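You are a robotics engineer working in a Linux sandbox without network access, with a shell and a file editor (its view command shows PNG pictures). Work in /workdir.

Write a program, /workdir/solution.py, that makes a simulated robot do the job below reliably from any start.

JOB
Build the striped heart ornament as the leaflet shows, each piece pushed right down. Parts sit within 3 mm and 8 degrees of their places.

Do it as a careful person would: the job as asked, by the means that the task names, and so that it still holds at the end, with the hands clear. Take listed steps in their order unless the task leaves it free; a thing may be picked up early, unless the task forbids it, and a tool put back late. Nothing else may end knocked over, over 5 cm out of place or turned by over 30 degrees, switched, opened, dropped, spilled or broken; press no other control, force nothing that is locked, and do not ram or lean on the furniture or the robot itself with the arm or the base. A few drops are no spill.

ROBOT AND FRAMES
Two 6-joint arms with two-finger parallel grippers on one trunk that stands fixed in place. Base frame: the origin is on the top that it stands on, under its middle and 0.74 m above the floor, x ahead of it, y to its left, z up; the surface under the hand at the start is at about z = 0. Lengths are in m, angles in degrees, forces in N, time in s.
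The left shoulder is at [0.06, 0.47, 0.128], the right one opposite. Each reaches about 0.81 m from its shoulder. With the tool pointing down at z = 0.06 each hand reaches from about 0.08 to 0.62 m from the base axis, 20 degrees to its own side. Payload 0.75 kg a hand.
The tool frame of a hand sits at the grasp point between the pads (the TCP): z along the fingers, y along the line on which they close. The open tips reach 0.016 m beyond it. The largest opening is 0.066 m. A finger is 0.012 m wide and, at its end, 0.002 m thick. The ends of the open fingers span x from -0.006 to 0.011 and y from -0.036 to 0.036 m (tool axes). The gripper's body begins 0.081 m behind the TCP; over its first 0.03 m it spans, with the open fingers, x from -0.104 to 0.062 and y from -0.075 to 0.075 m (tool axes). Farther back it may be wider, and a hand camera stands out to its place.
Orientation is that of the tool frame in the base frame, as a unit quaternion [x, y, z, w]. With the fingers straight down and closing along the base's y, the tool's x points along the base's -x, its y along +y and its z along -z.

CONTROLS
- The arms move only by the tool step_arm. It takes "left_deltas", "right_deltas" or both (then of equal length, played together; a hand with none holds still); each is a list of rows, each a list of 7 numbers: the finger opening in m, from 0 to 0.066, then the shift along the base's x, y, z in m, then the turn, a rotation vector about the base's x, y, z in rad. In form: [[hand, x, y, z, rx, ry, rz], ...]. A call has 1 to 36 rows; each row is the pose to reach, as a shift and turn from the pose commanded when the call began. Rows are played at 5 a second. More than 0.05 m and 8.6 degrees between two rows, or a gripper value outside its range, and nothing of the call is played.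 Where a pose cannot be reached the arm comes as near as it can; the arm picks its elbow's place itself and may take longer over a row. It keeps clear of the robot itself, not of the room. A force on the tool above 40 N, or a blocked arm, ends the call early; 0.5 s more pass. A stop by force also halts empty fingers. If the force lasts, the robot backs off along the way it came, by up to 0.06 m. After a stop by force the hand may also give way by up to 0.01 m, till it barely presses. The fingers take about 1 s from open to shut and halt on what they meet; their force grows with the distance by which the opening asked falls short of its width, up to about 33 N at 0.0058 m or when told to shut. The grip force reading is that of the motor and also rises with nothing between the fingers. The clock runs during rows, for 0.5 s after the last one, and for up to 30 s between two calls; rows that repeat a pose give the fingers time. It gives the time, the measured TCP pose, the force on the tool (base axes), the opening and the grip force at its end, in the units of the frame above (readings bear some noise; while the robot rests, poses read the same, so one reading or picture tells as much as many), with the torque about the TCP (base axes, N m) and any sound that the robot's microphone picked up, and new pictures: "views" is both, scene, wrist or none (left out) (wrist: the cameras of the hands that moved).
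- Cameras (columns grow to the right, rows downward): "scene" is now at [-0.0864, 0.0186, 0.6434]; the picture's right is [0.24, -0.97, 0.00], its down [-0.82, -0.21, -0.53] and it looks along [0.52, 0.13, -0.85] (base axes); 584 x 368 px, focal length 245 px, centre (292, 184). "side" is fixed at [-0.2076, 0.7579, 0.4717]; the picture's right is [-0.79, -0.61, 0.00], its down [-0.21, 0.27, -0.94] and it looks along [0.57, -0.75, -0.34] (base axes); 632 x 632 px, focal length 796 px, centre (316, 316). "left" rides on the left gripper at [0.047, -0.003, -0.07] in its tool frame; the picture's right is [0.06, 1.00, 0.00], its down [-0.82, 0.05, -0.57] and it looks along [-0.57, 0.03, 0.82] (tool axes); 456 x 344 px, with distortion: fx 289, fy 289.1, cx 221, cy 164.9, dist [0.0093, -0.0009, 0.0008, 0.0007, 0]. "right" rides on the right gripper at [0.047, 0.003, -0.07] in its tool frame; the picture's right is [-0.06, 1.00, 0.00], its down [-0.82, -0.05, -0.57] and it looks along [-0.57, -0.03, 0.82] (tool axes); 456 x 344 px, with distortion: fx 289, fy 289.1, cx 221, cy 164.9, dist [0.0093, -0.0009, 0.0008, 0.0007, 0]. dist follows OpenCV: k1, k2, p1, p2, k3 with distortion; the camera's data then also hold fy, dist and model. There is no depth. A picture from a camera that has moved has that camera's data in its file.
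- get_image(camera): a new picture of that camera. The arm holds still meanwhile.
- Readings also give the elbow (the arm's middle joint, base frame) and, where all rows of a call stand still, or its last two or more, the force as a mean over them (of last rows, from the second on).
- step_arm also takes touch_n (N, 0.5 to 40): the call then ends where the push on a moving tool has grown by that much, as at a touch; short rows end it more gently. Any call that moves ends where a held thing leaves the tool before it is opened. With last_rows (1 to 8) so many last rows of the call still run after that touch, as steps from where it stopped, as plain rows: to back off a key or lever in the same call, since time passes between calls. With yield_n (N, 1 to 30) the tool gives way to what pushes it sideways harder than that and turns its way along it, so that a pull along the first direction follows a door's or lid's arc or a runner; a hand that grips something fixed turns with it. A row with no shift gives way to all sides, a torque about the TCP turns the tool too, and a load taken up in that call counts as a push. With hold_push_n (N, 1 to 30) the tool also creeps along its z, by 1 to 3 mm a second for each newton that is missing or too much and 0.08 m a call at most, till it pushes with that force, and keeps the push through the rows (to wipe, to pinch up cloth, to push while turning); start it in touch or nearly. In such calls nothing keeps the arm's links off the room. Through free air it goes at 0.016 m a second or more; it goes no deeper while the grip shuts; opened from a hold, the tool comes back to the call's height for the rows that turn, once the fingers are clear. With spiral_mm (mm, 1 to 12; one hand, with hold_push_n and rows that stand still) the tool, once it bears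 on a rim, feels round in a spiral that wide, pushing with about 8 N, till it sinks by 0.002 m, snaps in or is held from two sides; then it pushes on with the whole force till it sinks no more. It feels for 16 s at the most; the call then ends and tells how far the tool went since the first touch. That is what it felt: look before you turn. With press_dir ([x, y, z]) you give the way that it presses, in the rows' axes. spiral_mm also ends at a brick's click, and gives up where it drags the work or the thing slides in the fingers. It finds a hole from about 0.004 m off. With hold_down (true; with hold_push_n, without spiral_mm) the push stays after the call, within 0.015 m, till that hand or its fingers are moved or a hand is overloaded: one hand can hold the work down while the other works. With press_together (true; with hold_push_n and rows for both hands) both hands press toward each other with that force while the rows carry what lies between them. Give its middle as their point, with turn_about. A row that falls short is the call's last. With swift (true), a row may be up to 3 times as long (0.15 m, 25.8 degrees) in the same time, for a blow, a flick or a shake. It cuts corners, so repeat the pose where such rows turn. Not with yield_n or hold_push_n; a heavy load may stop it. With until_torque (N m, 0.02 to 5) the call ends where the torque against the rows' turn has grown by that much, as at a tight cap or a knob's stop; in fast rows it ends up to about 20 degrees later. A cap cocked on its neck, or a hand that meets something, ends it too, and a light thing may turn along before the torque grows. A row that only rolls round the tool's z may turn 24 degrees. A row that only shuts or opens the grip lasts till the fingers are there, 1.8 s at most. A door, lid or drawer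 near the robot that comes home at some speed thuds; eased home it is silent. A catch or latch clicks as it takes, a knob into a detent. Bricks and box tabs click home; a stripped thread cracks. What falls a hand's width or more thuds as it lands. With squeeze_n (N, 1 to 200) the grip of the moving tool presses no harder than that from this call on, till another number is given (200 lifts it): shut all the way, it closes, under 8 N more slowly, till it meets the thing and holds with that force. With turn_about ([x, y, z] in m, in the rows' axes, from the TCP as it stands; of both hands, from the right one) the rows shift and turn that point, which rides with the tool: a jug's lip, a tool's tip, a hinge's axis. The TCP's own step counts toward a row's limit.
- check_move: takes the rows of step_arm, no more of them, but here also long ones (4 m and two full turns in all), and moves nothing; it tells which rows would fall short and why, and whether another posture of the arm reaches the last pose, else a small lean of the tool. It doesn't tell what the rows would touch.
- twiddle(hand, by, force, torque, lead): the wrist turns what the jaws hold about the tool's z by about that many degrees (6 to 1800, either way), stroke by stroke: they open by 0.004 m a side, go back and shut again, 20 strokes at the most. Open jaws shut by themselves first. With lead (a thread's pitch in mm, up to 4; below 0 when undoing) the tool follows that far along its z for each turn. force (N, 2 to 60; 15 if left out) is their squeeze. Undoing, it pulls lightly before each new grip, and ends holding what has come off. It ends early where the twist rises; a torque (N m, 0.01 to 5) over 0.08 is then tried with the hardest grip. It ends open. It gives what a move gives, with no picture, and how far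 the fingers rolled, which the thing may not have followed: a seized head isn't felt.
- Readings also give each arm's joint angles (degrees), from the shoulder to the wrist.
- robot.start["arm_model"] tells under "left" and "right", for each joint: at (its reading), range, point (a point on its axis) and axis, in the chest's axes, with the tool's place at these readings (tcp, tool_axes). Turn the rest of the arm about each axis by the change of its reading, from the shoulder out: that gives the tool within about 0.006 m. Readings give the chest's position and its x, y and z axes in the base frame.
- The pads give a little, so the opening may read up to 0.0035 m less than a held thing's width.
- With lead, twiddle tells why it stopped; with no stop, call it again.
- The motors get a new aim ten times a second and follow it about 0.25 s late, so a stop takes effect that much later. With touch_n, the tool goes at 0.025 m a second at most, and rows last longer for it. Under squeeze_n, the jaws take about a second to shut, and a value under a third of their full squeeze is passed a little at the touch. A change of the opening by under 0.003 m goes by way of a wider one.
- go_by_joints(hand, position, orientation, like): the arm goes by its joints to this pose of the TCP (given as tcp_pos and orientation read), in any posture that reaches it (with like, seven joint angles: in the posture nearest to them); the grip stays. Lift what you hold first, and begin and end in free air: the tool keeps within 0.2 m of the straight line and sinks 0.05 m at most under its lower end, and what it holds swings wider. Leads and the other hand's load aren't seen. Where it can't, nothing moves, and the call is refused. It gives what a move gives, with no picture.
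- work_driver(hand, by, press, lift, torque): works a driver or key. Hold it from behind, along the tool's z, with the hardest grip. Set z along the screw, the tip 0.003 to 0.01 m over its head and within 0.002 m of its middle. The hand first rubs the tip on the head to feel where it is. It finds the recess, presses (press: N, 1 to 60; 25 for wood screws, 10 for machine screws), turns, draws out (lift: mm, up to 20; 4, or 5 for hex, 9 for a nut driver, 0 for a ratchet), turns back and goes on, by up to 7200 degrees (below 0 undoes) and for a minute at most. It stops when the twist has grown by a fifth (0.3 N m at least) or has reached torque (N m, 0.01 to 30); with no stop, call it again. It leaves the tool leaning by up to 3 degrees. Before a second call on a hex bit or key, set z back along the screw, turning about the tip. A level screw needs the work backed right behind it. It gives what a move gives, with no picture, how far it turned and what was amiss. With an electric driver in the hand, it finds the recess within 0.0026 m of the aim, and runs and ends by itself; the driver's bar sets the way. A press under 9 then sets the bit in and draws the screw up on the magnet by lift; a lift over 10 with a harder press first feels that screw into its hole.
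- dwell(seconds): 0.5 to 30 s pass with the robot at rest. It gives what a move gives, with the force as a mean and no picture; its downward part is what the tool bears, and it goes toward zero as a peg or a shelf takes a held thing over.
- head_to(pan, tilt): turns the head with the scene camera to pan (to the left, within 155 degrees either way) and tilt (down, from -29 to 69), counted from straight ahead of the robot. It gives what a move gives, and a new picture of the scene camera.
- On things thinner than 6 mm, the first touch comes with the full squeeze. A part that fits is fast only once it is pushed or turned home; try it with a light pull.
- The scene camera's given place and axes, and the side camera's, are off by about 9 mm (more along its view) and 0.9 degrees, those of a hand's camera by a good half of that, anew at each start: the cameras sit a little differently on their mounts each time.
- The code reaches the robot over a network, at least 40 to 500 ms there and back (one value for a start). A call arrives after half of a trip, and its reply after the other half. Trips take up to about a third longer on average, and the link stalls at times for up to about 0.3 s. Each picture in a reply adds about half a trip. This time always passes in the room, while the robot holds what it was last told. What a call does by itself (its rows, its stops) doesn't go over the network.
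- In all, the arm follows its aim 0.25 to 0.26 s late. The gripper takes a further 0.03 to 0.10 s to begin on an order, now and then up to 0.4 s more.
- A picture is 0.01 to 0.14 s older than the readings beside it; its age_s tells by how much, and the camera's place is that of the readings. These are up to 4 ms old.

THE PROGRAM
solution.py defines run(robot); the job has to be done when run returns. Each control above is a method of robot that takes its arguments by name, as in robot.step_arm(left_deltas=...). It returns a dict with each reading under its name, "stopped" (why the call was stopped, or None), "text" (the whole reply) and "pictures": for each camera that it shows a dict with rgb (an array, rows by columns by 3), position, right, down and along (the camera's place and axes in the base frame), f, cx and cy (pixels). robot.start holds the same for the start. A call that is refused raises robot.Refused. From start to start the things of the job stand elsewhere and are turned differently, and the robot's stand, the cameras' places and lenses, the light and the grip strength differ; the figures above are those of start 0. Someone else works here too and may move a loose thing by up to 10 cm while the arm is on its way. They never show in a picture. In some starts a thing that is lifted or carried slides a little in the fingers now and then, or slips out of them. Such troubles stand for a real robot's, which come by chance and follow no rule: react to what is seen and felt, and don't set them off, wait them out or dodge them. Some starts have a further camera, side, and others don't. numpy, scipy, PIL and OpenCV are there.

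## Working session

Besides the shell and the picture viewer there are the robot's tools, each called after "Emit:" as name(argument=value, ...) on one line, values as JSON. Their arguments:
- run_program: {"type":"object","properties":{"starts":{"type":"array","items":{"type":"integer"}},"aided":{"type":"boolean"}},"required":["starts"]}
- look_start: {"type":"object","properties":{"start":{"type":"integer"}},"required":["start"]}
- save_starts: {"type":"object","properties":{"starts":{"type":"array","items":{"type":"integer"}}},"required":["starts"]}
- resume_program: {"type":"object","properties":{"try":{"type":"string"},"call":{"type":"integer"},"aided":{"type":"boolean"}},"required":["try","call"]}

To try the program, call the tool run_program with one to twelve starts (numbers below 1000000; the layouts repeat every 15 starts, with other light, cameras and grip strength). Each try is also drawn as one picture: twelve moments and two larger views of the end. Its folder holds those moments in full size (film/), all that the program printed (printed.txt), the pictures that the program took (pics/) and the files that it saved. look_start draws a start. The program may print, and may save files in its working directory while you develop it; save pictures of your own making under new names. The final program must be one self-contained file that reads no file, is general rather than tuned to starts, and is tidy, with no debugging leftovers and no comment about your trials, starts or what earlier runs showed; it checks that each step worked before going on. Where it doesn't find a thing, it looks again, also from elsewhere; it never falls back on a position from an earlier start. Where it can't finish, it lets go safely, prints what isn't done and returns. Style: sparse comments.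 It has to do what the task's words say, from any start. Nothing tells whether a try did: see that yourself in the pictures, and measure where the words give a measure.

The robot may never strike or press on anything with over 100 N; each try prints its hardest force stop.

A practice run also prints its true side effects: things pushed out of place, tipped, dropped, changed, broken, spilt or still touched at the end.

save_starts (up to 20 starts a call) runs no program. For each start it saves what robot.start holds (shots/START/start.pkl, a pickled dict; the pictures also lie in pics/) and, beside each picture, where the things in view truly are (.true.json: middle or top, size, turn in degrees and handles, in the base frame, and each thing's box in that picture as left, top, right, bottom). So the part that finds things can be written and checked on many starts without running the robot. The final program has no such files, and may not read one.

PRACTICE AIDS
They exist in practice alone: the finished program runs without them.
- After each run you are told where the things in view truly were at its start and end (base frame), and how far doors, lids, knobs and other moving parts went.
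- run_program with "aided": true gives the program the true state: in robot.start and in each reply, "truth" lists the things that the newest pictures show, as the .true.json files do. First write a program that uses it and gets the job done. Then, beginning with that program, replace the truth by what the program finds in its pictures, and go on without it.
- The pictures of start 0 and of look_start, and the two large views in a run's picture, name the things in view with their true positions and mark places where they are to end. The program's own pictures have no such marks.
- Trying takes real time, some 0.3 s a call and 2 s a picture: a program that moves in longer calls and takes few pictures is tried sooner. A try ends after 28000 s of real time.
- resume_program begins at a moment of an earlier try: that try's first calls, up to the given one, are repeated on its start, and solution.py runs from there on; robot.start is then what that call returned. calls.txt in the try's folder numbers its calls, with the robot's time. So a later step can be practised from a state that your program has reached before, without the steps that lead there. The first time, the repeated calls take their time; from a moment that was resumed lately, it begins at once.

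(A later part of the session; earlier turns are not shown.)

```bash
cd /workdir; cat src/d_world.py src/e_room.py
```

```text
# ---------------------------------------------------------------- estimate

ARM_SPREAD = np.r_[np.array([0.7, 0.7, 0.7, 2.5, 2.5, 2.5]) * DEG,      # joint zeros
                   np.array([0.01, 0.15, 0.2, 0.6, 0.6, 0.6]) * DEG,    # sag for each N m
                   np.array([0.01, 0.1, 0.1, 0.2, 0.2, 0.5]) * DEG,     # play
                   spread(8, 8, 5, 0.7, 0.7, 0.7)]                      # foot
SLACK_SPREAD = np.array([0.03, 0.03, 0.03, 0.08, 0.08, 0.15]) * DEG
MOUNT_SPREAD = spread(3, 3, 6, 0.4, 0.4, 0.5)
LOOSE = spread(5, 5, 5, 4, 7, 5)
FLAT = spread(6, 6, 0.1, 0.05, 0.05, 5)
BENCH = np.array([[0.0, -0.52], [0.66, 0.52]])

Sighting = namedtuple("Sighting", "count share worst")
Fit = namedtuple("Fit", "states cov sightings")


def quality(sighting):
    return (sighting.share + sighting.worst) / 2


class Thing:
    """Something with a shape and a pose: in the base frame, or in the frame of the hand that has it."""

    def __init__(self, name, shape, colour=None, tracked=True):
        self.name, self.shape, self.colour, self.tracked = name, shape, colour, tracked
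        self.pose = self.hand = None
        self.lost = False


class World:
    """An iterated Kalman filter over the things' poses and the errors of the arms and cameras."""

    def __init__(self, things, start):
        self.things, self.surveyed = things, False
        self.readings = {hand: Reading(hand, read_tool(start, hand), start[hand + "_width"]) for hand in HANDS}
        self.read_mounts = {}
        self.spreads = {"slack": SLACK_SPREAD, ("mount", "scene"): 2 * MOUNT_SPREAD}
        for hand in HANDS:
            self.spreads.update({("arm", hand): ARM_SPREAD, ("mount", hand): MOUNT_SPREAD})
        self.spreads.update({thing: LOOSE for thing in things})
        ends = np.cumsum([len(s) for s in self.spreads.values()])
        self.slots = {key: slice(end - len(s), end) for (key, s), end in zip(self.spreads.items(), ends)}
        self.forget_errors()

    def forget_errors(self):
        self.cov = np.diag(np.concatenate(list(self.spreads.values())) ** 2)
        self.mean = np.zeros(len(self.cov))

    def take(self, reply):
        """Takes in the readings of a reply and returns its views."""
        pictures = {name: p for name, p in reply.get("pictures", {}).items() if ("mount", name) in self.slots}
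        for hand in HANDS:
            before = self.readings[hand]
            tool = read_tool(reply, hand) if hand + "_tcp_pos" in reply else before.tool
            if hand in pictures:
                # a camera's place is read more finely than the tool's
                camera = read_camera(pictures[hand])
                tool = camera @ inv(self.read_mounts.setdefault(hand, inv(tool) @ camera))
            self.readings[hand] = Reading(hand, tool, reply.get(hand + "_width", before.opening), before)
        return [View(name, picture, dict(self.readings)) for name, picture in pictures.items()]

    def mount(self, hand):
        return self.read_mounts[hand] @ nudge(self.mean[self.slots["mount", hand]])

    def loosen(self, key, deviations, about=np.eye(4)):
        A = adjoint(about) * deviations
        self.cov[self.slots[key], self.slots[key]] += A @ A.T

    def put(self, thing, pose, deviations, hand=None, about=np.eye(4)):
        thing.pose, thing.hand, thing.lost = pose, hand, False
        self.spreads[thing] = deviations
        self.cov[self.slots[thing], :] = self.cov[:, self.slots[thing]] = 0
        self.loosen(thing, deviations, about)

    def lose(self, thing):
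        thing.pose, thing.hand, thing.lost = self.pose(thing), None, True

    def put_on(self, thing, support, relative, deviations, about=np.eye(4)):
        """Places a thing relative to another, so that it shares that one's error."""
        self.put(thing, support.pose @ relative, deviations, about=about)
        F = np.eye(len(self.mean))
        F[self.slots[thing], self.slots[support]] = adjoint(inv(relative))
        self.cov = F @ self.cov @ F.T

    def true_tool(self, reading, x, slack=0):
        """Where the tool is for the state x, and the twists by which the state moves it."""
        points, axes, torque = reading.screws
        arm, shoulder = self.slots["arm", reading.hand], SHOULDER[reading.hand]
        gains = np.array([np.ones(6), torque, np.tanh(torque / 0.02)])
        errors = (gains * x[arm][:18].reshape(3, 6)).sum(0) + reading.slack + slack * x[self.slots["slack"]]
        T = shoulder @ nudge(x[arm][18:]) @ inv(shoulder)
        for point, axis, error in zip(points, axes, errors):
            T = T @ nudge(np.r_[point, axis * error]) @ shift(*-point)
        screws, J = np.c_[np.cross(points, axes), axes].T, np.zeros((6, len(x)))
        J[:, self.slots["slack"]] = slack * screws
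        J[:, arm] = np.hstack([screws * gain for gain in gains] + [adjoint(shoulder)])
        return T @ reading.tool, J

    def tool(self, hand):
        return self.true_tool(self.readings[hand], self.mean)[0]

    def as_read(self, hand, T):
        """What the motors read when the tool truly has the pose T."""
        read = T
        for _ in range(3):
            read = read @ inv(self.true_tool(Reading(hand, read, 0, self.readings[hand]), self.mean)[0]) @ T
        return read

    def pose(self, thing):
        return self.tool(thing.hand) @ thing.pose if thing.hand else thing.pose

    def known(self):
        return [thing for thing in self.things if thing.pose is not None]

    def tracked(self):
        return [thing for thing in self.known() if thing.tracked and not thing.lost]

    def layout(self, view, x):
        """Poses and their derivatives for the hands, the camera and the things."""
        frames = {hand: self.true_tool(view.readings[hand], x, hand == view.camera) for hand in HANDS}
        frames[None] = np.eye(4), np.zeros((6, len(x)))

        def riding(hand, pose, key):
            T, J = frames[hand][0] @ pose @ nudge(x[self.slots[key]]), frames[hand][1].copy()
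            J[:, self.slots[key]] = adjoint(T)
            return T, J

        hand = view.camera if view.camera in HANDS else None
        frames["camera"] = riding(hand, self.read_mounts[hand] if hand else view.read, ("mount", view.camera))
        frames.update({thing: riding(thing.hand, thing.pose, thing) for thing in self.known()})
        return frames

    def camera(self, view):
        return self.layout(view, self.mean)["camera"][0]

    def mask(self, view, things=()):
        """Marks where the arms and some things are in a picture."""
        frames = self.layout(view, self.mean)
        solids = [part for thing in things for part in thing.shape.at(frames[thing][0])]
        for hand, reading in view.readings.items():
            parts = hand_solids(frames[hand][0], reading.opening)
            solids += parts[:2] if hand == view.camera else parts + limb_solids(hand, reading.q)
        view.cover([(solid, inv(frames["camera"][0]) @ T) for solid, T in solids], 2)

    def outline(self, view, thing, frames):
        eye = inv(frames["camera"][0])
        screens = [part for other in self.known() if other is not thing and other.shape is not BOARD
                   for part in other.shape.at(eye @ frames[other][0])]
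        return view.outline(thing.shape, eye @ frames[thing][0], screens)

    def measure(self, view, line, colour, A, reach):
        """Seeks an outline's edges as far off as its doubt asks for, but within reach."""
        p = line.points
        pull = np.c_[line.normals, -(line.normals * p[:, :2]).sum(1) / p[:, 2]] * view.focal[0] / p[:, 2:]
        rows = np.c_[pull, np.cross(p, pull)]
        span = min(reach, 2.5 + 3 * np.sqrt(((rows @ (A @ self.cov @ A.T)) * rows).sum(1).max()))
        moves, found = (view.colour_steps if colour and span > 6 else view.edge_steps)(line, colour, span)
        shared = np.bincount(line.stretch, found)[line.stretch]
        bias = 0.06 + (0.08 * MM * view.focal[0] / p[:, 2]) ** 2 + (line.sliver / 2) ** 2
        return rows, moves, found / (0.15 + shared * bias) / max(1, span / 3) ** 2, span

    def solve(self, views, subjects, reach=60.0, trust=1.0, guess=None):
        """Fits the state, with a slack for each view; subjects gives (outline, colour, derivative)."""
        size, count = len(self.mean), len(views)
        places = {view: np.r_[size + 6 * k:size + 6 * k + 6, 6:size] for k, view in enumerate(views)}
        torques = np.array([view.readings.get(view.camera, view.readings["left"]).screws[2] for view in views])
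        slack = (SLACK_SPREAD * (1 + 1.5 * (np.abs(torques) < 0.03))).ravel()
        mean = np.r_[self.mean, np.zeros(6 * count)]
        prior = np.diag(np.r_[np.zeros(size), slack ** -2])
        prior[:size, :size] = np.linalg.inv(self.cov)
        x, finishing = mean if guess is None else np.r_[guess, np.zeros(6 * count)], 2
        while finishing:
            terms = []
            for view, place in places.items():
                frames = self.layout(view, x[place])
                camera, camera_J = frames["camera"]
                for line, colour, J in subjects(view, frames):
                    if len(line.points) >= 4:
                        A = adjoint(inv(camera)) @ (J - camera_J)
                        used = A.any(0)
                        terms.append((place[used], A[:, used], *self.measure(view, line, colour, A, reach)))
            step = np.zeros(len(x))
            for sharpness in (1, 3, 4):
                information, gradient = prior.copy(), prior @ (mean - x)
                for used, A, rows, moves, weights, span in terms:
                    weights = trust * weights / (1 + ((moves - rows @ (A @ step[used])) * sharpness / span) ** 2)
                    information[np.ix_(used, used)] += A.T @ (rows.T @ (rows * weights[:, None])) @ A
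                    gradient[used] += A.T @ (rows.T @ (weights * moves))
                step = np.linalg.solve(information, gradient)
            x = x + step
            reach = max(2, 0.7 * max([term[-1] for term in terms], default=0))
            finishing -= reach == 2
        cov = np.linalg.inv(information)[:size, :size]
        return {view: x[place] for view, place in places.items()}, (cov + cov.T) / 2

    def fit(self, views, things, **options):
        """The best state for some views, and how much of each thing's outline bears it out."""
        def subjects(view, frames):
            return [(self.outline(view, thing, frames), thing.colour, frames[thing][1]) for thing in things]

        for view in views:
            self.mask(view)
        states, cov = self.solve(views, subjects, **options)
        return Fit(states, cov, self.sightings(states, things))

    def sightings(self, states, things):
        sums = {thing: np.zeros(3) for thing in things}
        for view, x in states.items():
            frames = self.layout(view, x)
            for thing in things:
                line = self.outline(view, thing, frames)
                if len(line.points) >= 4:
                    sums[thing] += len(line.points) * np.r_[1, view.confirms(line, thing.colour)]
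        return {thing: Sighting(total[0], *total[1:] / max(1, total[0])) for thing, total in sums.items()}

    def accept(self, states, cov, _=None):
        for view, x in states.items():
            if view.camera in HANDS:
                view.readings[view.camera].slack += x[self.slots["slack"]]
        for thing in self.known():
            thing.pose = thing.pose @ nudge(x[self.slots[thing]])
        self.mean, self.cov = x.copy(), cov
        for key in self.things + ["slack"]:
            self.mean[self.slots[key]] = 0

    def see_fingers(self, view):
        def fingers(view, frames):
            tool, J = frames[view.camera]
            T, half = inv(frames["camera"][0]) @ tool, view.readings[view.camera].opening / 2
            return [(view.outline(shape, T @ shift(y=side * half)), "black", J) for side, shape in FINGERS.items()]

        view.cover([], 0)
        self.accept(*self.solve([view], fingers))

    def see(self, views, things=None, **options):
        """Updates the estimate from the things that some views bear out."""
        first = fit = self.fit(views, things or self.tracked(), **options)
        agreeing = [thing for thing, sighting in fit.sightings.items() if sighting.share > 0.55 or not sighting.count]
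        if len(agreeing) < len(fit.sightings):
            fit = self.fit(views, agreeing, **options)
        self.accept(*fit)
        return first.sightings | fit.sightings

    def choose(self, views, thing, poses, deviations, about=np.eye(4), favour=0.01):
        """Fits a thing from each of some poses and keeps the best fit; the first pose is favoured."""
        trials = []
        for pose, reach in itertools.product(poses, (5, 30)):
            self.put(thing, pose, deviations, thing.hand, about)
            fit = self.fit(views, [thing], reach=reach)
            sighting = fit.sightings[thing]
            merit = quality(sighting) * sighting.count / (sighting.count + 8 * len(views))
            trials.append((merit + favour * (pose is poses[0]), pose, fit))
        _, thing.pose, fit = max(trials, key=lambda trial: trial[0])
        thing.pose = thing.pose @ nudge(fit.states[views[0]][self.slots[thing]])
        return self.see(views, [thing], reach=3)[thing]

    def recalibrate(self, finger_views, views):
        """Fits everything afresh to all views at once."""
        guess = self.mean
        self.forget_errors()
        for view in finger_views + views:
            for reading in view.readings.values():
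                reading.slack[:] = 0
        for view in finger_views:
            self.see_fingers(view)
        fit = self.fit(views, self.tracked(), guess=guess, reach=12)
        good = [thing for thing, sighting in fit.sightings.items() if sighting.share > 0.7]
        self.accept(*(self.fit(views, good, guess=guess, reach=12) if 2 < len(good) < len(fit.sightings) else fit))
        return fit.sightings

    def slides(self, views, thing):
        """The likeliest poses of a held thing that may have slid or swung between the pads."""
        tools = {view: inv(self.camera(view)) @ self.tool(thing.hand) for view in views}
        shifts = box(np.arange(-24, 25), [0], np.arange(-24, 25)) * 0.7 * MM
        found = []
        for swing in np.arange(-24, 25, 3):
            pose = PAD @ turn("y", swing) @ inv(PAD) @ thing.pose
            agreeing, seen = sum(view.agreement(view.outline(thing.shape, T @ pose), thing.colour, shifts @ T[:3, :3].T)
                                 for view, T in tools.items())
            scores = agreeing / (seen + 0.1)
            found.append((scores.max(), shift(*shifts[scores.argmax()]) @ pose))
        return [pose for _, pose in sorted(found, key=lambda pair: -pair[0])[:3]]

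    def search(self, views, thing, stances, area=BENCH, step=2 * MM):
        """Slides a thing over the bench in each stance; gives the best (score, pose), well apart."""
        for view in views:
            self.mask(view, [other for other in self.known() if other is not thing and not other.lost
                             and other.shape not in (BOARD, BASE) and thing.tracked])
        eyes = {view: inv(self.camera(view)) for view in views}
        lift = np.array([0, 0, np.mean([T[2, 3] for T in stances])])
        cells = box(np.arange(-10, 11), np.arange(-10, 11), [0]) * step
        hints = {view: view.hints(thing.colour) if thing.tracked else np.ones_like(view.light) for view in views}

        def scores(lines, shifts, points):
            agreeing, seen = sum(view.agreement(Outline(*[column[::1 + len(column) // points] for column in line]),
                                                thing.colour, shifts @ eyes[view][:3, :3].T) for view, line in lines)
            return agreeing / (seen + 0.3 * len(views) ** 0.5)

        found = []
        for tile in box(*[np.arange(low + 10 * step, high + 10 * step, 21 * step) for low, high in area.T], [0]):
            likely, votes = {}, 0
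            for view, eye in eyes.items():
                pixels = view.project(apply(eye, tile + cells + lift))
                likely[view] = view.shows(pixels) & (sample(hints[view], pixels[None])[0] > 0.5)
                votes += 3 * likely[view] - view.shows(pixels)
            shifts = cells[votes > 0]
            for stance in stances if len(shifts) else ():
                lines = [(view, view.outline(thing.shape, eye @ shift(*tile) @ stance, clip=False))
                         for view, eye in eyes.items() if likely[view].any()]
                short = shifts[np.argsort(-scores(lines, shifts, 30))[:12]]
                final = scores(lines, short, 200)
                found.append((final.max(), shift(*tile + short[final.argmax()]) @ stance))
        best = []
        for score, pose in sorted(found, key=lambda pair: -pair[0]):
            if len(best) < 5 and all(distance(pose, other) > 0.03 for _, other in best):
                best.append((score, pose))
        return best


def stances(shape, rests, floors, step, around=None):
    """The different ways in which a shape can lie over the origin."""
    poses = []
    for rest in rests:
        period = next(a for a in (30, 90, 180, 360)
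                      if any(angle_between(turn("z", a) @ rest, rest @ twin) < 1 for twin in shape.twins))
        angles = np.arange(0, period, step) if period > 30 else [0]
        if around is not None:
            angles = around + step * np.arange(-3, 4)
        poses += [shift(z=floor - shape.foot(rest)) @ turn("z", a) @ rest for a in angles for floor in floors]
    return poses
# ---------------------------------------------------------------- free room and routes

WIDE = 0.066
AMPLE = 0.025
PARKED = {hand: shift(0.27, 0.5 * SIDE[hand], 0.27) @ turn("z", 30 * SIDE[hand]) @ turn("y", 180) for hand in HANDS}
TRUNK = [Solid(oval(58, 58, 0, 12), oval(58, 58, 90, 12)),
         Solid(oval(28, 28, 80, 8), oval(28, 28, 650, 8) - [100, 0, 0]),
         *[Solid(*[oval(r, r, z, 12) + [60, y, 0] for r, z in ((105, 0), (75, 160))]) for y in (-470, 470)]]
FLOOR = Solid(box((-500, 1000), (-1000, 1000), (-100, 9)))
UNSEEN = Solid(box([0], (-250, 250), (-100, 175)), box((270, 1000), (-460, 460), (-100, 175)))
OUTSKIRTS = [Solid(box(xs, side * np.array(ys), (-100, top))) for side in (1, -1)
             for xs, ys, top in (((-500, 1000), (360, 1000), 55), ((540, 1000), (480, 1000), 260),
                                 ((-500, 1000), (645, 1000), 1000))]


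class Obstacles:
    def __init__(self, solids):
        self.planes = [solid.planes @ inv(T) for solid, T in solids]
        self.stack = np.concatenate(self.planes)
        self.starts = np.cumsum([0] + [len(planes) for planes in self.planes[:-1]])

    def gap(self, solids, least=AMPLE):
        for solid, T in solids:
            stack = self.stack @ T
            apart = np.maximum.reduceat((solid.corners @ stack[:, :3].T).min(0) + stack[:, 3], self.starts)
            for k in np.flatnonzero(apart < least):
                planes = self.planes[k] @ T
                least = min(least, (solid.skin @ planes[:, :3].T + planes[:, 3]).max(1).min())
        return least


class Room:
    """The room in which one hand may move."""

    def __init__(self, world, hand, without=(), other_parked=False):
        self.hand, self.zeros = hand, world.mean[world.slots["arm", hand]][:6] / DEG
        other = OTHER[hand]
        tool = PARKED[other] if other_parked else world.tool(other)
        solids = [(solid, np.eye(4)) for solid in TRUNK]
        solids += hand_solids(tool, world.readings[other].opening) + limb_solids(other, joints_for(other, tool))
        for thing in world.known():
            if thing.hand != hand and thing not in without and thing.shape is not BOARD:
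                solids += thing.shape.at(world.pose(thing))
        self.things = Obstacles(solids)
        self.ground = Obstacles([(solid, np.eye(4)) for solid in OUTSKIRTS + [FLOOR if world.surveyed else UNSEEN]])

    def reaches(self, T, margin=0):
        q = joints_for(self.hand, T)
        return min(joint_margin(q), joint_margin(q - self.zeros)) > margin

    def gap(self, T, opening, load=(), low=False):
        """The hand's clearance, up to AMPLE; if low, its fingers and load may come down to the bench."""
        return self.posture_gap(joints_for(self.hand, T), opening, load, low) if self.reaches(T) else -1.0

    def posture_gap(self, q, opening, load=(), low=False):
        T = tool_at(self.hand, q)
        upper_arm, forearm = limb_solids(self.hand, q)
        parts = [(solid, T @ U) for solid, U in load] + hand_solids(T, opening) + [forearm]
        return self.things.gap(parts, self.ground.gap(parts[len(load) + 2 if low else 0:] + [upper_arm]))

    def route(self, start, goal, opening, load=()):
        """The postures of the shortest clear way found between two tool poses, or None."""
        ends = [joints_for(self.hand, T) for T in (start, goal)]
        tight = [(self.posture_gap(q, opening, load) - 2 * MM, T) for q, T in zip(ends, (start, goal))]

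        def clear(q):
            T = tool_at(self.hand, q)
            need = min([AMPLE] + [gap + max(0.1, -10 * gap) * distance(T, end) for gap, end in tight])
            return self.posture_gap(q, opening, load) >= need

        def length(a, b):
            return norm((a - b) * [1, 1, 1, 0.4, 0.5, 0.25])

        chance = np.random.default_rng(0)
        stops = [start, goal, PARKED[self.hand]] + [tool_at(self.hand, q) for q in np.linspace(*ends, 5)[1:-1]]
        vias = [shift(z=z) @ T for T in stops for z in (0.04, 0.09, 0.15, 0.22)] + [T @ shift(z=-0.07) for T in stops]
        vias += [shift(*chance.uniform([-0.15, -0.2, 0], [0.15, 0.2, 0.25])) @ T for T in stops * 10]
        nodes = ends + list(filter(clear, [joints_for(self.hand, T) for T in vias if self.reaches(T)]))
        queue, reached = [(0, 0, (0, 0))], set()
        while queue:
            _, way, path = heapq.heappop(queue)
            a, b = nodes[path[-2]], nodes[path[-1]]
            if path[-1] in reached or not all(map(clear, np.linspace(a, b, int(length(a, b) / 2) + 2)[1:-1])):
                continue
            if path[-1] == 1:
                return [nodes[k] for k in path[1:]]
            reached.add(path[-1])
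            for k, q in enumerate(nodes):
                further = way + length(b, q) + 5
                heapq.heappush(queue, (further + length(q, ends[1]), further, path + (k,)))
        return None


def viewpoints(mount, point, reach):
    """Tool poses that show a point just beyond the fingertips."""
    sight = unit(np.array([0, -0.2, 1]))
    back = inv(shift(*apply(mount, reach * sight)))
    return [shift(*point) @ turn("z", azimuth) @ turn("y", 180 + tilt) @ back
            for azimuth in range(0, 360, 15) for tilt in (-15, 0, 20, 40, 55, 65)]
```

```bash
cd /workdir; cat src/f_arms.py src/g_pieces.py
```

```text
# ---------------------------------------------------------------- moving

class Arms:
    """Moves the tools to true poses. Each move starts from the reading, which makes up for the last one's lag."""

    def __init__(self, robot, world):
        self.robot, self.world = robot, world
        self.opening = {hand: WIDE for hand in HANDS}

    def held(self, hand):
        return next((thing for thing in self.world.known() if thing.hand == hand), None)

    def send(self, hand, poses, views="wrist"):
        origin = self.world.readings[hand].tool
        while poses:
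            count = len(poses) if len(poses) <= 36 else 30
            batch, poses = poses[:count], poses[count:]
            rows = [[self.opening[hand], *(T - origin)[:3, 3].tolist(), *twist_of(T @ inv(origin))[3:].tolist()]
                    for T in batch]
            try:
                reply = self.robot.step_arm(**{hand + "_deltas": rows}, views="none" if poses else views)
            except self.robot.Refused as refusal:
                raise Setback(f"a move was refused: {refusal}")
            pictures, origin, thing = self.world.take(reply), batch[-1], self.held(hand)
            if thing and self.world.readings[hand].opening < 5 * MM:
                self.world.lose(thing)
                raise Setback(f"the {thing.name} slipped out of the fingers")
            if reply["stopped"]:
                raise Setback(reply["stopped"])
        return pictures

    def follow(self, hand, poses, views):
        return self.send(hand, [self.world.as_read(hand, T) for T in poses + poses[-1:]], views)

    def straight(self, hand, *goals, step=0.01, views="wrist"):
        poses = [self.world.tool(hand)]
        for goal in goals:
            start = poses[-1]
            count = int(max(distance(start, goal) / step, angle_between(start, goal) / 3)) + 1
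            poses += [between(start, goal, k / count) for k in range(1, count + 1)]
        return self.follow(hand, poses[1:], views)

    def rise(self, hand, height, views="wrist"):
        count = int(abs(height) / (0.008 if height > 0 else 0.003)) + 1
        heights = np.r_[np.arange(1, count + 1), count] * height / count
        return self.send(hand, [shift(z=z) @ self.world.readings[hand].tool for z in heights], views)

    def steer(self, hand, point, offset):
        """Shifts a point that rides with the tool; sideways by tipping the wrist, which has little friction."""
        tool, read = self.world.tool(hand), self.world.readings[hand].tool
        lever = point - apply(tool, np.array([0, 0, -WRIST]))
        tip = np.clip(np.array([-offset[1], offset[0], 0]) / lever[2], -1.2 * DEG, 1.2 * DEG)
        wrist = apply(read, np.array([0, 0, -WRIST]))
        goal = shift(z=offset[2] - np.cross(tip, lever)[2]) @ nudge(np.r_[wrist, tip]) @ shift(*-wrist) @ read
        return self.send(hand, [between(read, goal, share) for share in (0.4, 0.8, 1, 1)])

    def travel(self, hand, goal, views="wrist", opening=None):
        room, start, thing = Room(self.world, hand), self.world.tool(hand), self.held(hand)
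        load = thing.shape.at(thing.pose) if thing else ()
        if opening and not thing and room.gap(start, WIDE) > 0.01:
            self.opening[hand] = float(opening)
        opening = max(self.opening[hand], self.world.readings[hand].opening)
        route = room.route(start, goal, opening, load)
        if route is None:
            if room.gap(shift(z=0.02) @ start, opening, load) > room.gap(start, opening, load):
                self.rise(hand, 0.02, "none")
            raise Setback(f"the {hand} arm finds no clear way")
        poses = []
        for a, b in zip(route, route[1:]):
            fine = [tool_at(hand, q) for q in np.linspace(a, b, 11)]
            rows = 10 * max(max(distance(A, B) / 0.03, angle_between(A, B) / 7) for A, B in zip(fine, fine[1:]))
            speeds = np.r_[0.3, 0.7, np.ones(max(0, int(rows) - 1)), 0.7, 0.3]
            poses += [tool_at(hand, a + (b - a) * share) for share in speeds.cumsum() / speeds.sum()]
        return self.follow(hand, poses, views)

    def park(self, hand):
        if distance(self.world.tool(hand), PARKED[hand]) > 0.05:
            self.travel(hand, PARKED[hand], "none")

    def grip(self, hand, opening, views="none"):
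        self.opening[hand] = float(min(opening, WIDE))
        return self.send(hand, [self.world.readings[hand].tool] * 3, views)

    def picture(self, camera):
        return self.world.take(self.robot.get_image(camera=camera))
# ---------------------------------------------------------------- pieces and ways to hold them

Grip = namedtuple("Grip", "pose width")
Pick = namedtuple("Pick", "hand twin grip opening way")
Goal = namedtuple("Goal", "cost seat twin")
Meeting = namedtuple("Meeting", "place twin grip")
TILTS = (-45, -30, -15, 0, 10, 20, 30, 40, 50, 60)
PLAY = 0.02


class Piece(Thing):
    """A part of the ornament. It slides down over its support, or into it, by its stroke to a seat on the base."""

    def __init__(self, name, shape, colour, height, stroke, support, grips, places=(0,)):
        super().__init__(name, shape, colour)
        self.seats = [shift(x * MM, 0, height * MM) for x in places]
        self.stroke, self.support = stroke * MM, support
        self.seat = self.width = None
        self.lifts, self.balked = 0, False
        self.sole = np.array([0, 0, shape.foot(np.eye(4))])
        own = Obstacles(shape.at(np.eye(4)))
        self.grips = [grip for grip in grips if own.gap(hand_solids(grip.pose, grip.width + 9 * MM)) > 4 * MM]


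def grips(width, pads, faces=(0,), tilts=TILTS):
    """The wrist leans towards the piece's x by the tilt, with the camera on top."""
    return [Grip(turn("x", face) @ shift(x * MM, 0, z * MM) @ turn("y", 180 + tilt) @ inv(PAD), width * MM)
            for face in faces for x, z in pads for tilt in tilts]


def make_pieces(base):
    dowel = Piece("dowel", dowel_shape(), None, 74.5, 22, base,
                  grips(12, [(-2, 0), (-2, 45), (3.5, 0), (3.5, 45)], tilts=(50, 60, 72, 90, 108)))
    pieces = [dowel, Piece("spool", spool_shape(), None, 33, 139, dowel,
                           grips(32, [(-4, 12)], tilts=(0, 25, 48, 52, 56, 60, 70, 90)))]
    widths = (26, 70, 110, 142, 162, 168)
    for k, colour in enumerate(("purple", "blue", "white", "teal", "pink")):
        bottom, top = widths[k:k + 2]
        ways = grips(22, [(0, 2.5), (12, 2.5), (min(45, 0.28 * top), 2.5)])
        ways += grips(22, [(0, 1), (min(30, 0.4 * bottom), 1)], [180])
        ways += grips(23, [(min(x, 0.4 * bottom), 1.5) for x in (0, 12, 30)], [90, 270])
        pieces.append(Piece(f"{colour} slat", slat_shape(bottom, top, colour == "pink"), colour,
                            61.5 + 23 * k, 105 - 23 * k, dowel, ways))
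    ways = grips(22, [(0, 0), (12, 0), (22, -2)]) + grips(22, [(0, 6), (20, 8)], [180])
    ways += grips(40, [(0, 1.5)], [90, 270])
    return pieces + [Piece(f"{which} red lobe", lobe_shape(), "red", 185, 12, pieces[-1], ways, (-42, 42))
                     for which in ("first", "second")]


def free_seats(world, piece):
    taken = [other.seat for other in world.things if isinstance(other, Piece) and other.seat is not None]
    return [seat for seat in piece.seats if all(distance(seat, other) > MM for other in taken)]


def tightness(gap):
    return (max(0.018 - gap, 0) / 0.005) ** 2 + (max(0.008 - gap, 0) / MM) ** 2 if gap > 2.5 * MM else np.inf


def awkwardness(piece, grasp):
    """How badly a tool pose, in the frame of the upright piece, suits putting it in."""
    pad, tilt = (grasp @ PAD)[:3, 3], np.arctan2(grasp[2, 0], -grasp[2, 2]) / DEG
    if abs(grasp[2, 1]) > 0.2 or not 5 < tilt < 78 or norm(pad[:2]) > 0.027:
        return np.inf
    return (max(30 - tilt, 0) / 12) ** 2 + tilt / 40 + (norm(pad) / 0.018) ** 2


class Planner:
    """Finds ways to get one piece to its seat: at once, or by way of a free spot or of the other hand."""

    def __init__(self, world, piece, base, board):
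        self.world, self.piece, self.base, self.board = world, piece, base, board
        self.rooms = {hand: Room(world, hand, [piece], other_parked=True) for hand in HANDS}
        self.bench = Obstacles([(FLOOR, shift(z=-BOARD_TOP))] + BOARD.at(board.pose))
        self.upright = [twin for twin in piece.shape.twins if twin[2, 2] > 0.5]
        self.seats = free_seats(world, piece)

    def goal(self, hand, grip, margin=3):
        room, best = self.rooms[hand], Goal(np.inf, None, None)
        awkward = awkwardness(self.piece, grip.pose)
        for seat, twin in itertools.product(self.seats, self.upright):
            down = self.base.pose @ seat @ twin @ grip.pose
            way = [shift(z=z) @ down for z in np.linspace(0, self.piece.stroke + 0.03, 4)]
            if awkward < best.cost and all(room.reaches(T, margin) for T in way):
                q = joints_for(hand, down)
                cost = awkward + tightness(min(room.gap(T, grip.width + 0.03, low=True) for T in way))
                cost += (max(65 - q[2], 0) / 15) ** 2 + (max(35 - q[4], q[4] - 90, 0) / 15) ** 2
                best = min(best, Goal(cost, seat, twin), key=lambda goal: goal.cost)
        return best

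    @cached_property
    def goal_costs(self):
        swings = [PAD @ turn("y", angle) @ inv(PAD) for angle in (-3, 3)]
        return {hand: [max(self.goal(hand, Grip(grip.pose @ swing, grip.width)).cost for swing in swings)
                       for grip in self.piece.grips] for hand in HANDS}

    def access(self, hand, grip, pose, lift=0.028):
        """The cost of gripping the piece where it has this pose, the opening for it, and the shifts that lead away."""
        room, T, best = self.rooms[hand], pose @ grip.pose, (np.inf, None, None)
        if T[2, 2] > -0.3 or not room.reaches(T, 3):
            return best
        load = self.piece.shape.at(inv(grip.pose))
        resting = min(room.things.gap(self.piece.shape.at(pose)) - MM, 8 * MM)
        outward = unit((pose - self.base.pose)[:3, 3] * [1, 1, 0])
        for opening, direction in itertools.product((PLAY, 0.6 * PLAY), ([0, 0, 1], -T[:3, 2], outward + [0, 0, 1])):
            extra, opening = 2 * (opening < PLAY), grip.width + opening
            if best[0] <= extra or self.bench.gap(hand_solids(T, opening)[:2]) < 0:
                continue
            way = [np.array([0, 0, lift]) + share * 0.08 * unit(np.array(direction)) for share in (0, 0.33, 0.67, 1)]
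            cost = extra + tightness(room.gap(T, opening, low=True))
            for U in [shift(*step) @ T for step in way]:
                if cost < best[0]:
                    free = room.things.gap([(solid, U @ V) for solid, V in load]) > resting
                    cost = max(cost, extra + tightness(room.gap(U, opening, low=True))) if free else np.inf
            if cost < best[0]:
                best = cost, opening, (way[0], way[-1])
        return best

    def pick(self, lift):
        """The best way to grip the piece; the more often it was lifted in vain, the more the choice varies."""
        options, chance = [], np.random.default_rng(self.piece.lifts)
        for hand, twin in itertools.product(HANDS, self.piece.shape.twins):
            for grip, goal_cost in zip(self.piece.grips, self.goal_costs[hand]):
                T = self.piece.pose @ twin @ grip.pose
                if T[2, 2] < -0.3 and self.rooms[hand].reaches(T, 3):
                    upright = grip.pose[2, 2] < -0.4
                    onward = min(goal_cost, (9 if upright else 14) + norm((grip.pose @ PAD)[:3, 3]) / 0.05)
                    onward += (max(60 - joints_for(hand, T)[2], 0) / 20) ** 2
                    onward += chance.uniform(0, max(self.piece.lifts - 1, 0))
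                    options.append((onward, not upright and goal_cost == np.inf, hand, twin, grip))
        best, least = None, np.inf
        for onward, handed_over, hand, twin, grip in sorted(options, key=lambda option: option[0]):
            if onward < least:
                cost, opening, way = self.access(hand, grip, self.piece.pose @ twin, lift)
                if handed_over and cost + onward < least:
                    cost += self.meeting(hand, grip)[0]
                if cost + onward < least:
                    best, least = Pick(hand, twin, grip, opening, way), cost + onward
        return best

    def spot(self, hand, grip, rests):
        """A pose on the board in which to leave the piece for a better grip, and the way there."""
        shape, here = self.piece.shape, self.world.pose(self.piece)
        lying = [rest @ twin for rest in rests for twin in shape.twins if (rest @ twin @ grip.pose)[2, 2] < -0.3]
        if not lying:
            return None
        rest = min(lying, key=lambda T: (T @ grip.pose)[2, 2])
        easy = [(taker, other) for taker in HANDS for other, cost in zip(self.piece.grips, self.goal_costs[taker])
                if cost < min(self.goal_costs[taker]) + 0.5]
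        grid = itertools.product(np.linspace(-0.3, 0.3, 16), np.linspace(-0.1, 0.1, 6), range(0, 360, 30))
        poses = [shift(x, y, BOARD_TOP - shape.foot(rest)) @ turn("z", angle) @ rest for x, y, angle in grid]
        poses = [self.board.pose @ T for T in poses if (np.abs(apply(T, shape.corners)[:, :2]) < [0.32, 0.14]).all()]
        best, least = None, np.inf
        for T in sorted(poses, key=lambda T: distance(T, here) + angle_between(T, here) * MM):
            if least > 0.5 and self.rooms[hand].things.gap(shape.at(T)) > 0.015:
                cost, opening, way = self.access(hand, grip, shift(z=3 * MM) @ T)
                if cost < least and rest[2, 2] > 0.5:
                    cost += min([self.access(taker, other, T @ twin)[0]
                                 for taker, other in easy for twin in self.upright] + [20])
                if cost < least:
                    best, least = (T, opening, way), cost
        return best

    def meeting(self, giver, grip):
        """The cost of handing the piece over, where to hold it for that, and the taker's grip."""
        taker, load = OTHER[giver], self.piece.shape.at(inv(grip.pose))
        giving = Obstacles([part for back, play in ((0, 0), (0, 0.012), (0.02, 0.012), (0.05, 0.012))
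                            for part in hand_solids(grip.pose @ shift(z=-back), grip.width + play)])
        options = []
        for twin in self.piece.shape.twins:
            for other, goal_cost in zip(self.piece.grips, self.goal_costs[taker]):
                if other.pose[2, 2] < -0.4 and other.pose[2, 0] > 0.3:
                    gap = min(giving.gap(hand_solids(twin @ other.pose @ shift(z=-back), other.width + play))
                              for back, play in ((0, 0), (0, PLAY), (0.025, PLAY)))
                    options.append((tightness(gap) + min(goal_cost, 7), twin, other))
        places = [shift(x, y, z) @ turn("z", yaw) @ turn("y", pitch) @ turn("x", roll)
                  for z in (0.16, 0.24, 0.34) for x, y in ((0.3, 0.12), (0.3, -0.12), (0.17, 0), (0.3, 0))
                  for pitch in (0, -30, 30) for yaw in (90, -90) for roll in range(0, 360, 30)]
        for cost, twin, other in sorted(options, key=lambda option: option[0])[:6]:
            for T in places if cost < np.inf else ():
                tools = {giver: T @ grip.pose, taker: T @ twin @ other.pose}
                ways = [(hand, U @ shift(z=-back)) for hand, U in tools.items() for back in (0, 0.07)]
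                if (all(self.rooms[hand].reaches(U, 6) for hand, U in ways)
                        and all(self.rooms[hand].gap(U, WIDE) >= AMPLE for hand, U in ways)
                        and self.rooms[giver].gap(tools[giver], WIDE, load) >= AMPLE and arms_apart(tools)):
                    return cost, Meeting(T, twin, other)
        return np.inf, None


def arms_apart(tools):
    limbs = {hand: limb_solids(hand, joints_for(hand, T)) for hand, T in tools.items()}
    return all(Obstacles(limbs[OTHER[hand]]).gap(limbs[hand] + hand_solids(T, WIDE)) >= AMPLE
               for hand, T in tools.items())
```

```bash
cd /workdir; cat src/h_scout.py
```

```text
# ---------------------------------------------------------------- looking

TOUR = [(0.32, 0.03), (0.3, 0.1), (0.44, 0.1), (0.44, 0.28), (0.22, 0.28), (0.16, 0.08), (0.3, 0.18), (0.32, 0.0)]
FLOORS = (0, BOARD_TOP)
BASE_TOP = 0.041
SURE = 0.7
LIKELY = 0.55


class Scout:
    """Finds the things and keeps track of them."""

    def __init__(self, robot):
        self.base = Thing("base", BASE, "stone")
        self.board = Thing("board", BOARD, tracked=False)
        self.leaflet = Thing("leaflet", LEAFLET, "white", tracked=False)
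        self.holder = Thing("dowel holder", HOLDER, tracked=False)
        self.pieces = make_pieces(self.base)
        self.dowel = self.pieces[0]
        self.world = World([self.base, self.board, self.leaflet, self.holder] + self.pieces, robot.start)
        self.robot, self.arms = robot, Arms(robot, self.world)
        self.finger_views = [view for view in self.world.take(robot.start) if view.camera in HANDS]
        self.pans = itertools.cycle((0, 15, -15))

    def overview(self, turn_head=False):
        for hand in HANDS:
            self.arms.park(hand)
        if turn_head:
            return self.world.take(self.robot.head_to(pan=next(self.pans), tilt=57))
        return self.arms.picture("scene")

    def viewpoints(self, hand, point, *reaches):
        room = Room(self.world, hand, other_parked=True)
        return [T for reach in reaches for T in viewpoints(self.world.mount(hand), point, reach)
                if room.reaches(T, 7) and room.gap(T, WIDE) >= AMPLE]

    def visit(self, hand, viewpoint):
        self.arms.park(OTHER[hand])
        return self.arms.travel(hand, viewpoint, opening=WIDE)

    def tour(self):
        """Pictures from all over the bench, in postures as unlike as can be."""
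        views = []
        for hand in HANDS:
            used = [self.world.readings[hand].q]

            def novelty(T):
                q = joints_for(hand, T)
                return norm((q - used) * [1, 1, 1, 0.7, 1, 0.4], axis=1).min() - 0.1 * abs(q[5] - used[-1][5])

            for x, y in TOUR:
                options = self.viewpoints(hand, np.array([x, y * SIDE[hand], 0.02]), 0.34, 0.39)
                if options:
                    views += self.visit(hand, max(options, key=novelty))
                    used.append(self.world.readings[hand].q)
        return views

    def close_views(self, point, reach, steepness=0.82, hands=HANDS):
        """Two slanting pictures of a point from different sides, by the nearer hand if it can."""
        screens = [part for thing in self.world.tracked() for part in thing.shape.at(self.world.pose(thing))]
        for hand in sorted(hands, key=lambda hand: -point[1] * SIDE[hand]):
            options = []
            for T in self.viewpoints(hand, point, reach, reach + 0.06):
                eye = (T @ self.world.mount(hand))[:3, 3]
                side = unit(eye - point)
                near = point[None] + 0.06 * side
                if not any(solid.blocks(apply(inv(U), eye), apply(inv(U), near), 0.01)[0] for solid, U in screens):
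                    options.append((T, side, 3 * norm(eye - point) + 4 * abs(side[2] - steepness)))
            if options:
                views, last = [], np.zeros(3)
                for _ in range(2):
                    here = self.world.readings[hand].q
                    T, last, _ = min(options, key=lambda option: option[2] + 3 * max(option[1] @ last, 0.6)
                                     + norm(joints_for(hand, option[0]) - here) / 400)
                    views += self.visit(hand, T)
                self.world.see(views)
                return views
        return []

    def candidates(self, views, thing, rests=None, floors=FLOORS):
        if not views:
            return []
        step = np.clip(0.6 / thing.shape.radius, 7.5, 15)
        poses = stances(thing.shape, thing.shape.rests[:rests], floors, step)
        return [pose for score, pose in self.world.search(views, thing, poses) if score > 0.15]

    def overlaps(self, piece):
        others = [part for thing in self.world.known() if thing not in (piece, self.holder, self.board, piece.support)
                  and not thing.lost for part in thing.shape.at(self.world.pose(thing))]
        return Obstacles(others + [(FLOOR, shift(z=-BOARD_TOP))]).gap(piece.shape.at(piece.pose)) < -5 * MM

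    def identify(self, piece, views, near):
        """Works out how a piece lies near a pose, flat or else propped up; tells how well that fits."""
        shape, area, poses = piece.shape, near[:2, 3] + np.array([[-0.02], [0.02]]), [near]
        flat = [stances(shape, [rest], FLOORS + (BASE_TOP,), 5) for rest in shape.rests]
        propped = [stances(shape, [turn("y", slant) @ rest for slant in (15, 30, 45)], (0, 0.01, 0.025), 7.5)
                   for rest in shape.rests]
        for ways in (flat, propped):
            poses += [pose for way in ways for _, pose in self.world.search(views, piece, way, area)[:1]]
            sighting = self.world.choose(views, piece, poses, LOOSE)
            score = quality(sighting) * (sighting.count > 60 and not self.overlaps(piece))
            if not 0.25 < score < SURE:
                break
            poses = [piece.pose]
        return score

    def locate(self, piece, leads, views=None):
        """Follows some leads till one shows the piece for sure, or else takes the best."""
        best, least = None, LIKELY
        for near in leads:
            piece.pose = None
            shown = views or self.close_views(near[:3, 3], 0.23 if self.world.surveyed else 0.3)
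            score = self.identify(piece, shown, near) if shown else 0
            if score > least:
                best, least = piece.pose, score
            if score > SURE:
                return
            piece.pose = None
        if best is not None:
            self.world.put(piece, best, 0.4 * LOOSE)

    def seat_under(self, piece, pose):
        seats = [seat for seat in free_seats(self.world, piece) if norm((pose - self.base.pose @ seat)[:2, 3]) < 0.012]
        return seats[0] if seats else None

    def leads(self, piece, last):
        seat = None if last is None else self.seat_under(piece, last)
        if seat is not None:
            yield self.base.pose @ seat
        yield from self.candidates(self.overview(), piece, floors=[BOARD_TOP / 2])[:2]
        if last is not None:
            views = self.close_views(np.r_[last[:2, 3], 0.02], 0.3)
            yield from self.candidates(views, piece, floors=FLOORS + (BASE_TOP,))[:2]
        if seat is not None:
            yield self.base.pose @ shift(z=piece.stroke) @ seat
        yield from self.candidates(self.tour(), piece, floors=FLOORS + (BASE_TOP,))[:4]

    def find(self, piece):
        last, piece.pose, piece.lost = piece.pose, None, False
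        self.world.surveyed = self.dowel.pose is not None
        self.locate(piece, self.leads(piece, last))
        self.world.surveyed = self.dowel.pose is not None

    def glance(self, scene):
        """Takes a first guess at the things from one picture of the head."""
        world = self.world
        for thing in world.things:
            thing.pose = None
        world.forget_errors()
        world.put(self.leaflet, world.search(scene, self.leaflet, stances(LEAFLET, LEAFLET.rests, [0], 4, 0))[0][1], FLAT)
        for thing in [self.base] + [piece for piece in self.pieces if piece.colour]:
            for pose in self.candidates(scene, thing, 1, [BOARD_TOP])[:1]:
                world.put(thing, pose, FLAT if thing is self.base else LOOSE)
        if self.base.pose is None:
            raise Setback("the base is not to be seen")
        world.see(scene, trust=0.03)

    def settle(self, views, thing, near, reach):
        poses = stances(thing.shape, thing.shape.rests, [0], 1, heading(near))
        self.world.put(thing, self.world.search(views, thing, poses, near[:2, 3] + [[-reach], [reach]])[0][1], FLAT)

    def survey(self):
        """Finds the things, and learns the errors of the arms and cameras from them."""
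        world, scene = self.world, self.overview(turn_head=True)
        self.glance(scene)
        for view in self.finger_views:
            world.see_fingers(view)
        # arms whose errors are not yet known keep farther from the leaflet
        leaflet, self.leaflet.pose = self.leaflet.pose, self.leaflet.pose @ shift(-0.04)
        views = self.tour()
        self.leaflet.pose = leaflet
        for view in views:
            world.see([view], trust=0.03)
        views += scene
        sightings = world.recalibrate(self.finger_views, views)
        if quality(sightings[self.base]) < SURE:
            raise Setback("the pictures do not agree on the base")
        self.settle(views, self.leaflet, shift(*leaflet[:3, 3]) @ turn("z", heading(self.base.pose) % 180 - 90), 0.06)
        doubtful = [piece for piece in self.pieces if piece not in sightings or quality(sightings[piece]) < SURE + 0.1]
        for piece in doubtful:
            piece.lost = True
        for piece in reversed(doubtful):
            if piece.pose is not None:
                self.locate(piece, [piece.pose], views)
            if piece.pose is None:
                self.locate(piece, self.candidates(views, piece, 1, FLOORS[piece is self.dowel:])[:3], views)
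        world.surveyed = self.dowel.pose is not None
        if world.surveyed:
            foot = shift(*self.dowel.pose[:2, 3], BOARD_TOP + 0.01)
            world.put(self.holder, foot @ turn("z", heading(self.dowel.pose)), FLAT)
        world.recalibrate(self.finger_views, views)
        self.settle(views, self.board, self.base.pose, 0.1)

    def review(self, wanted):
        """Checks from the head whether pieces were moved, and makes sure of where the wanted one is."""
        world, scene = self.world, self.overview()
        lying = [piece for piece in self.pieces if piece in world.tracked() and piece.colour and piece.seat is None]
        for piece, sighting in world.fit(scene, lying, reach=3).sightings.items():
            if sighting.count > 30 and sighting.share < 0.4:
                for pose in self.candidates(scene, piece, floors=[BOARD_TOP / 2])[:1]:
                    if distance(pose, piece.pose) < 0.15:
                        piece.pose, piece.lost = pose, True
        for piece in self.pieces:
            if piece.lost or piece is wanted and piece.pose is None:
                self.find(piece)
        if wanted.pose is None:
            raise Setback(f"the {wanted.name} is not to be seen")
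```

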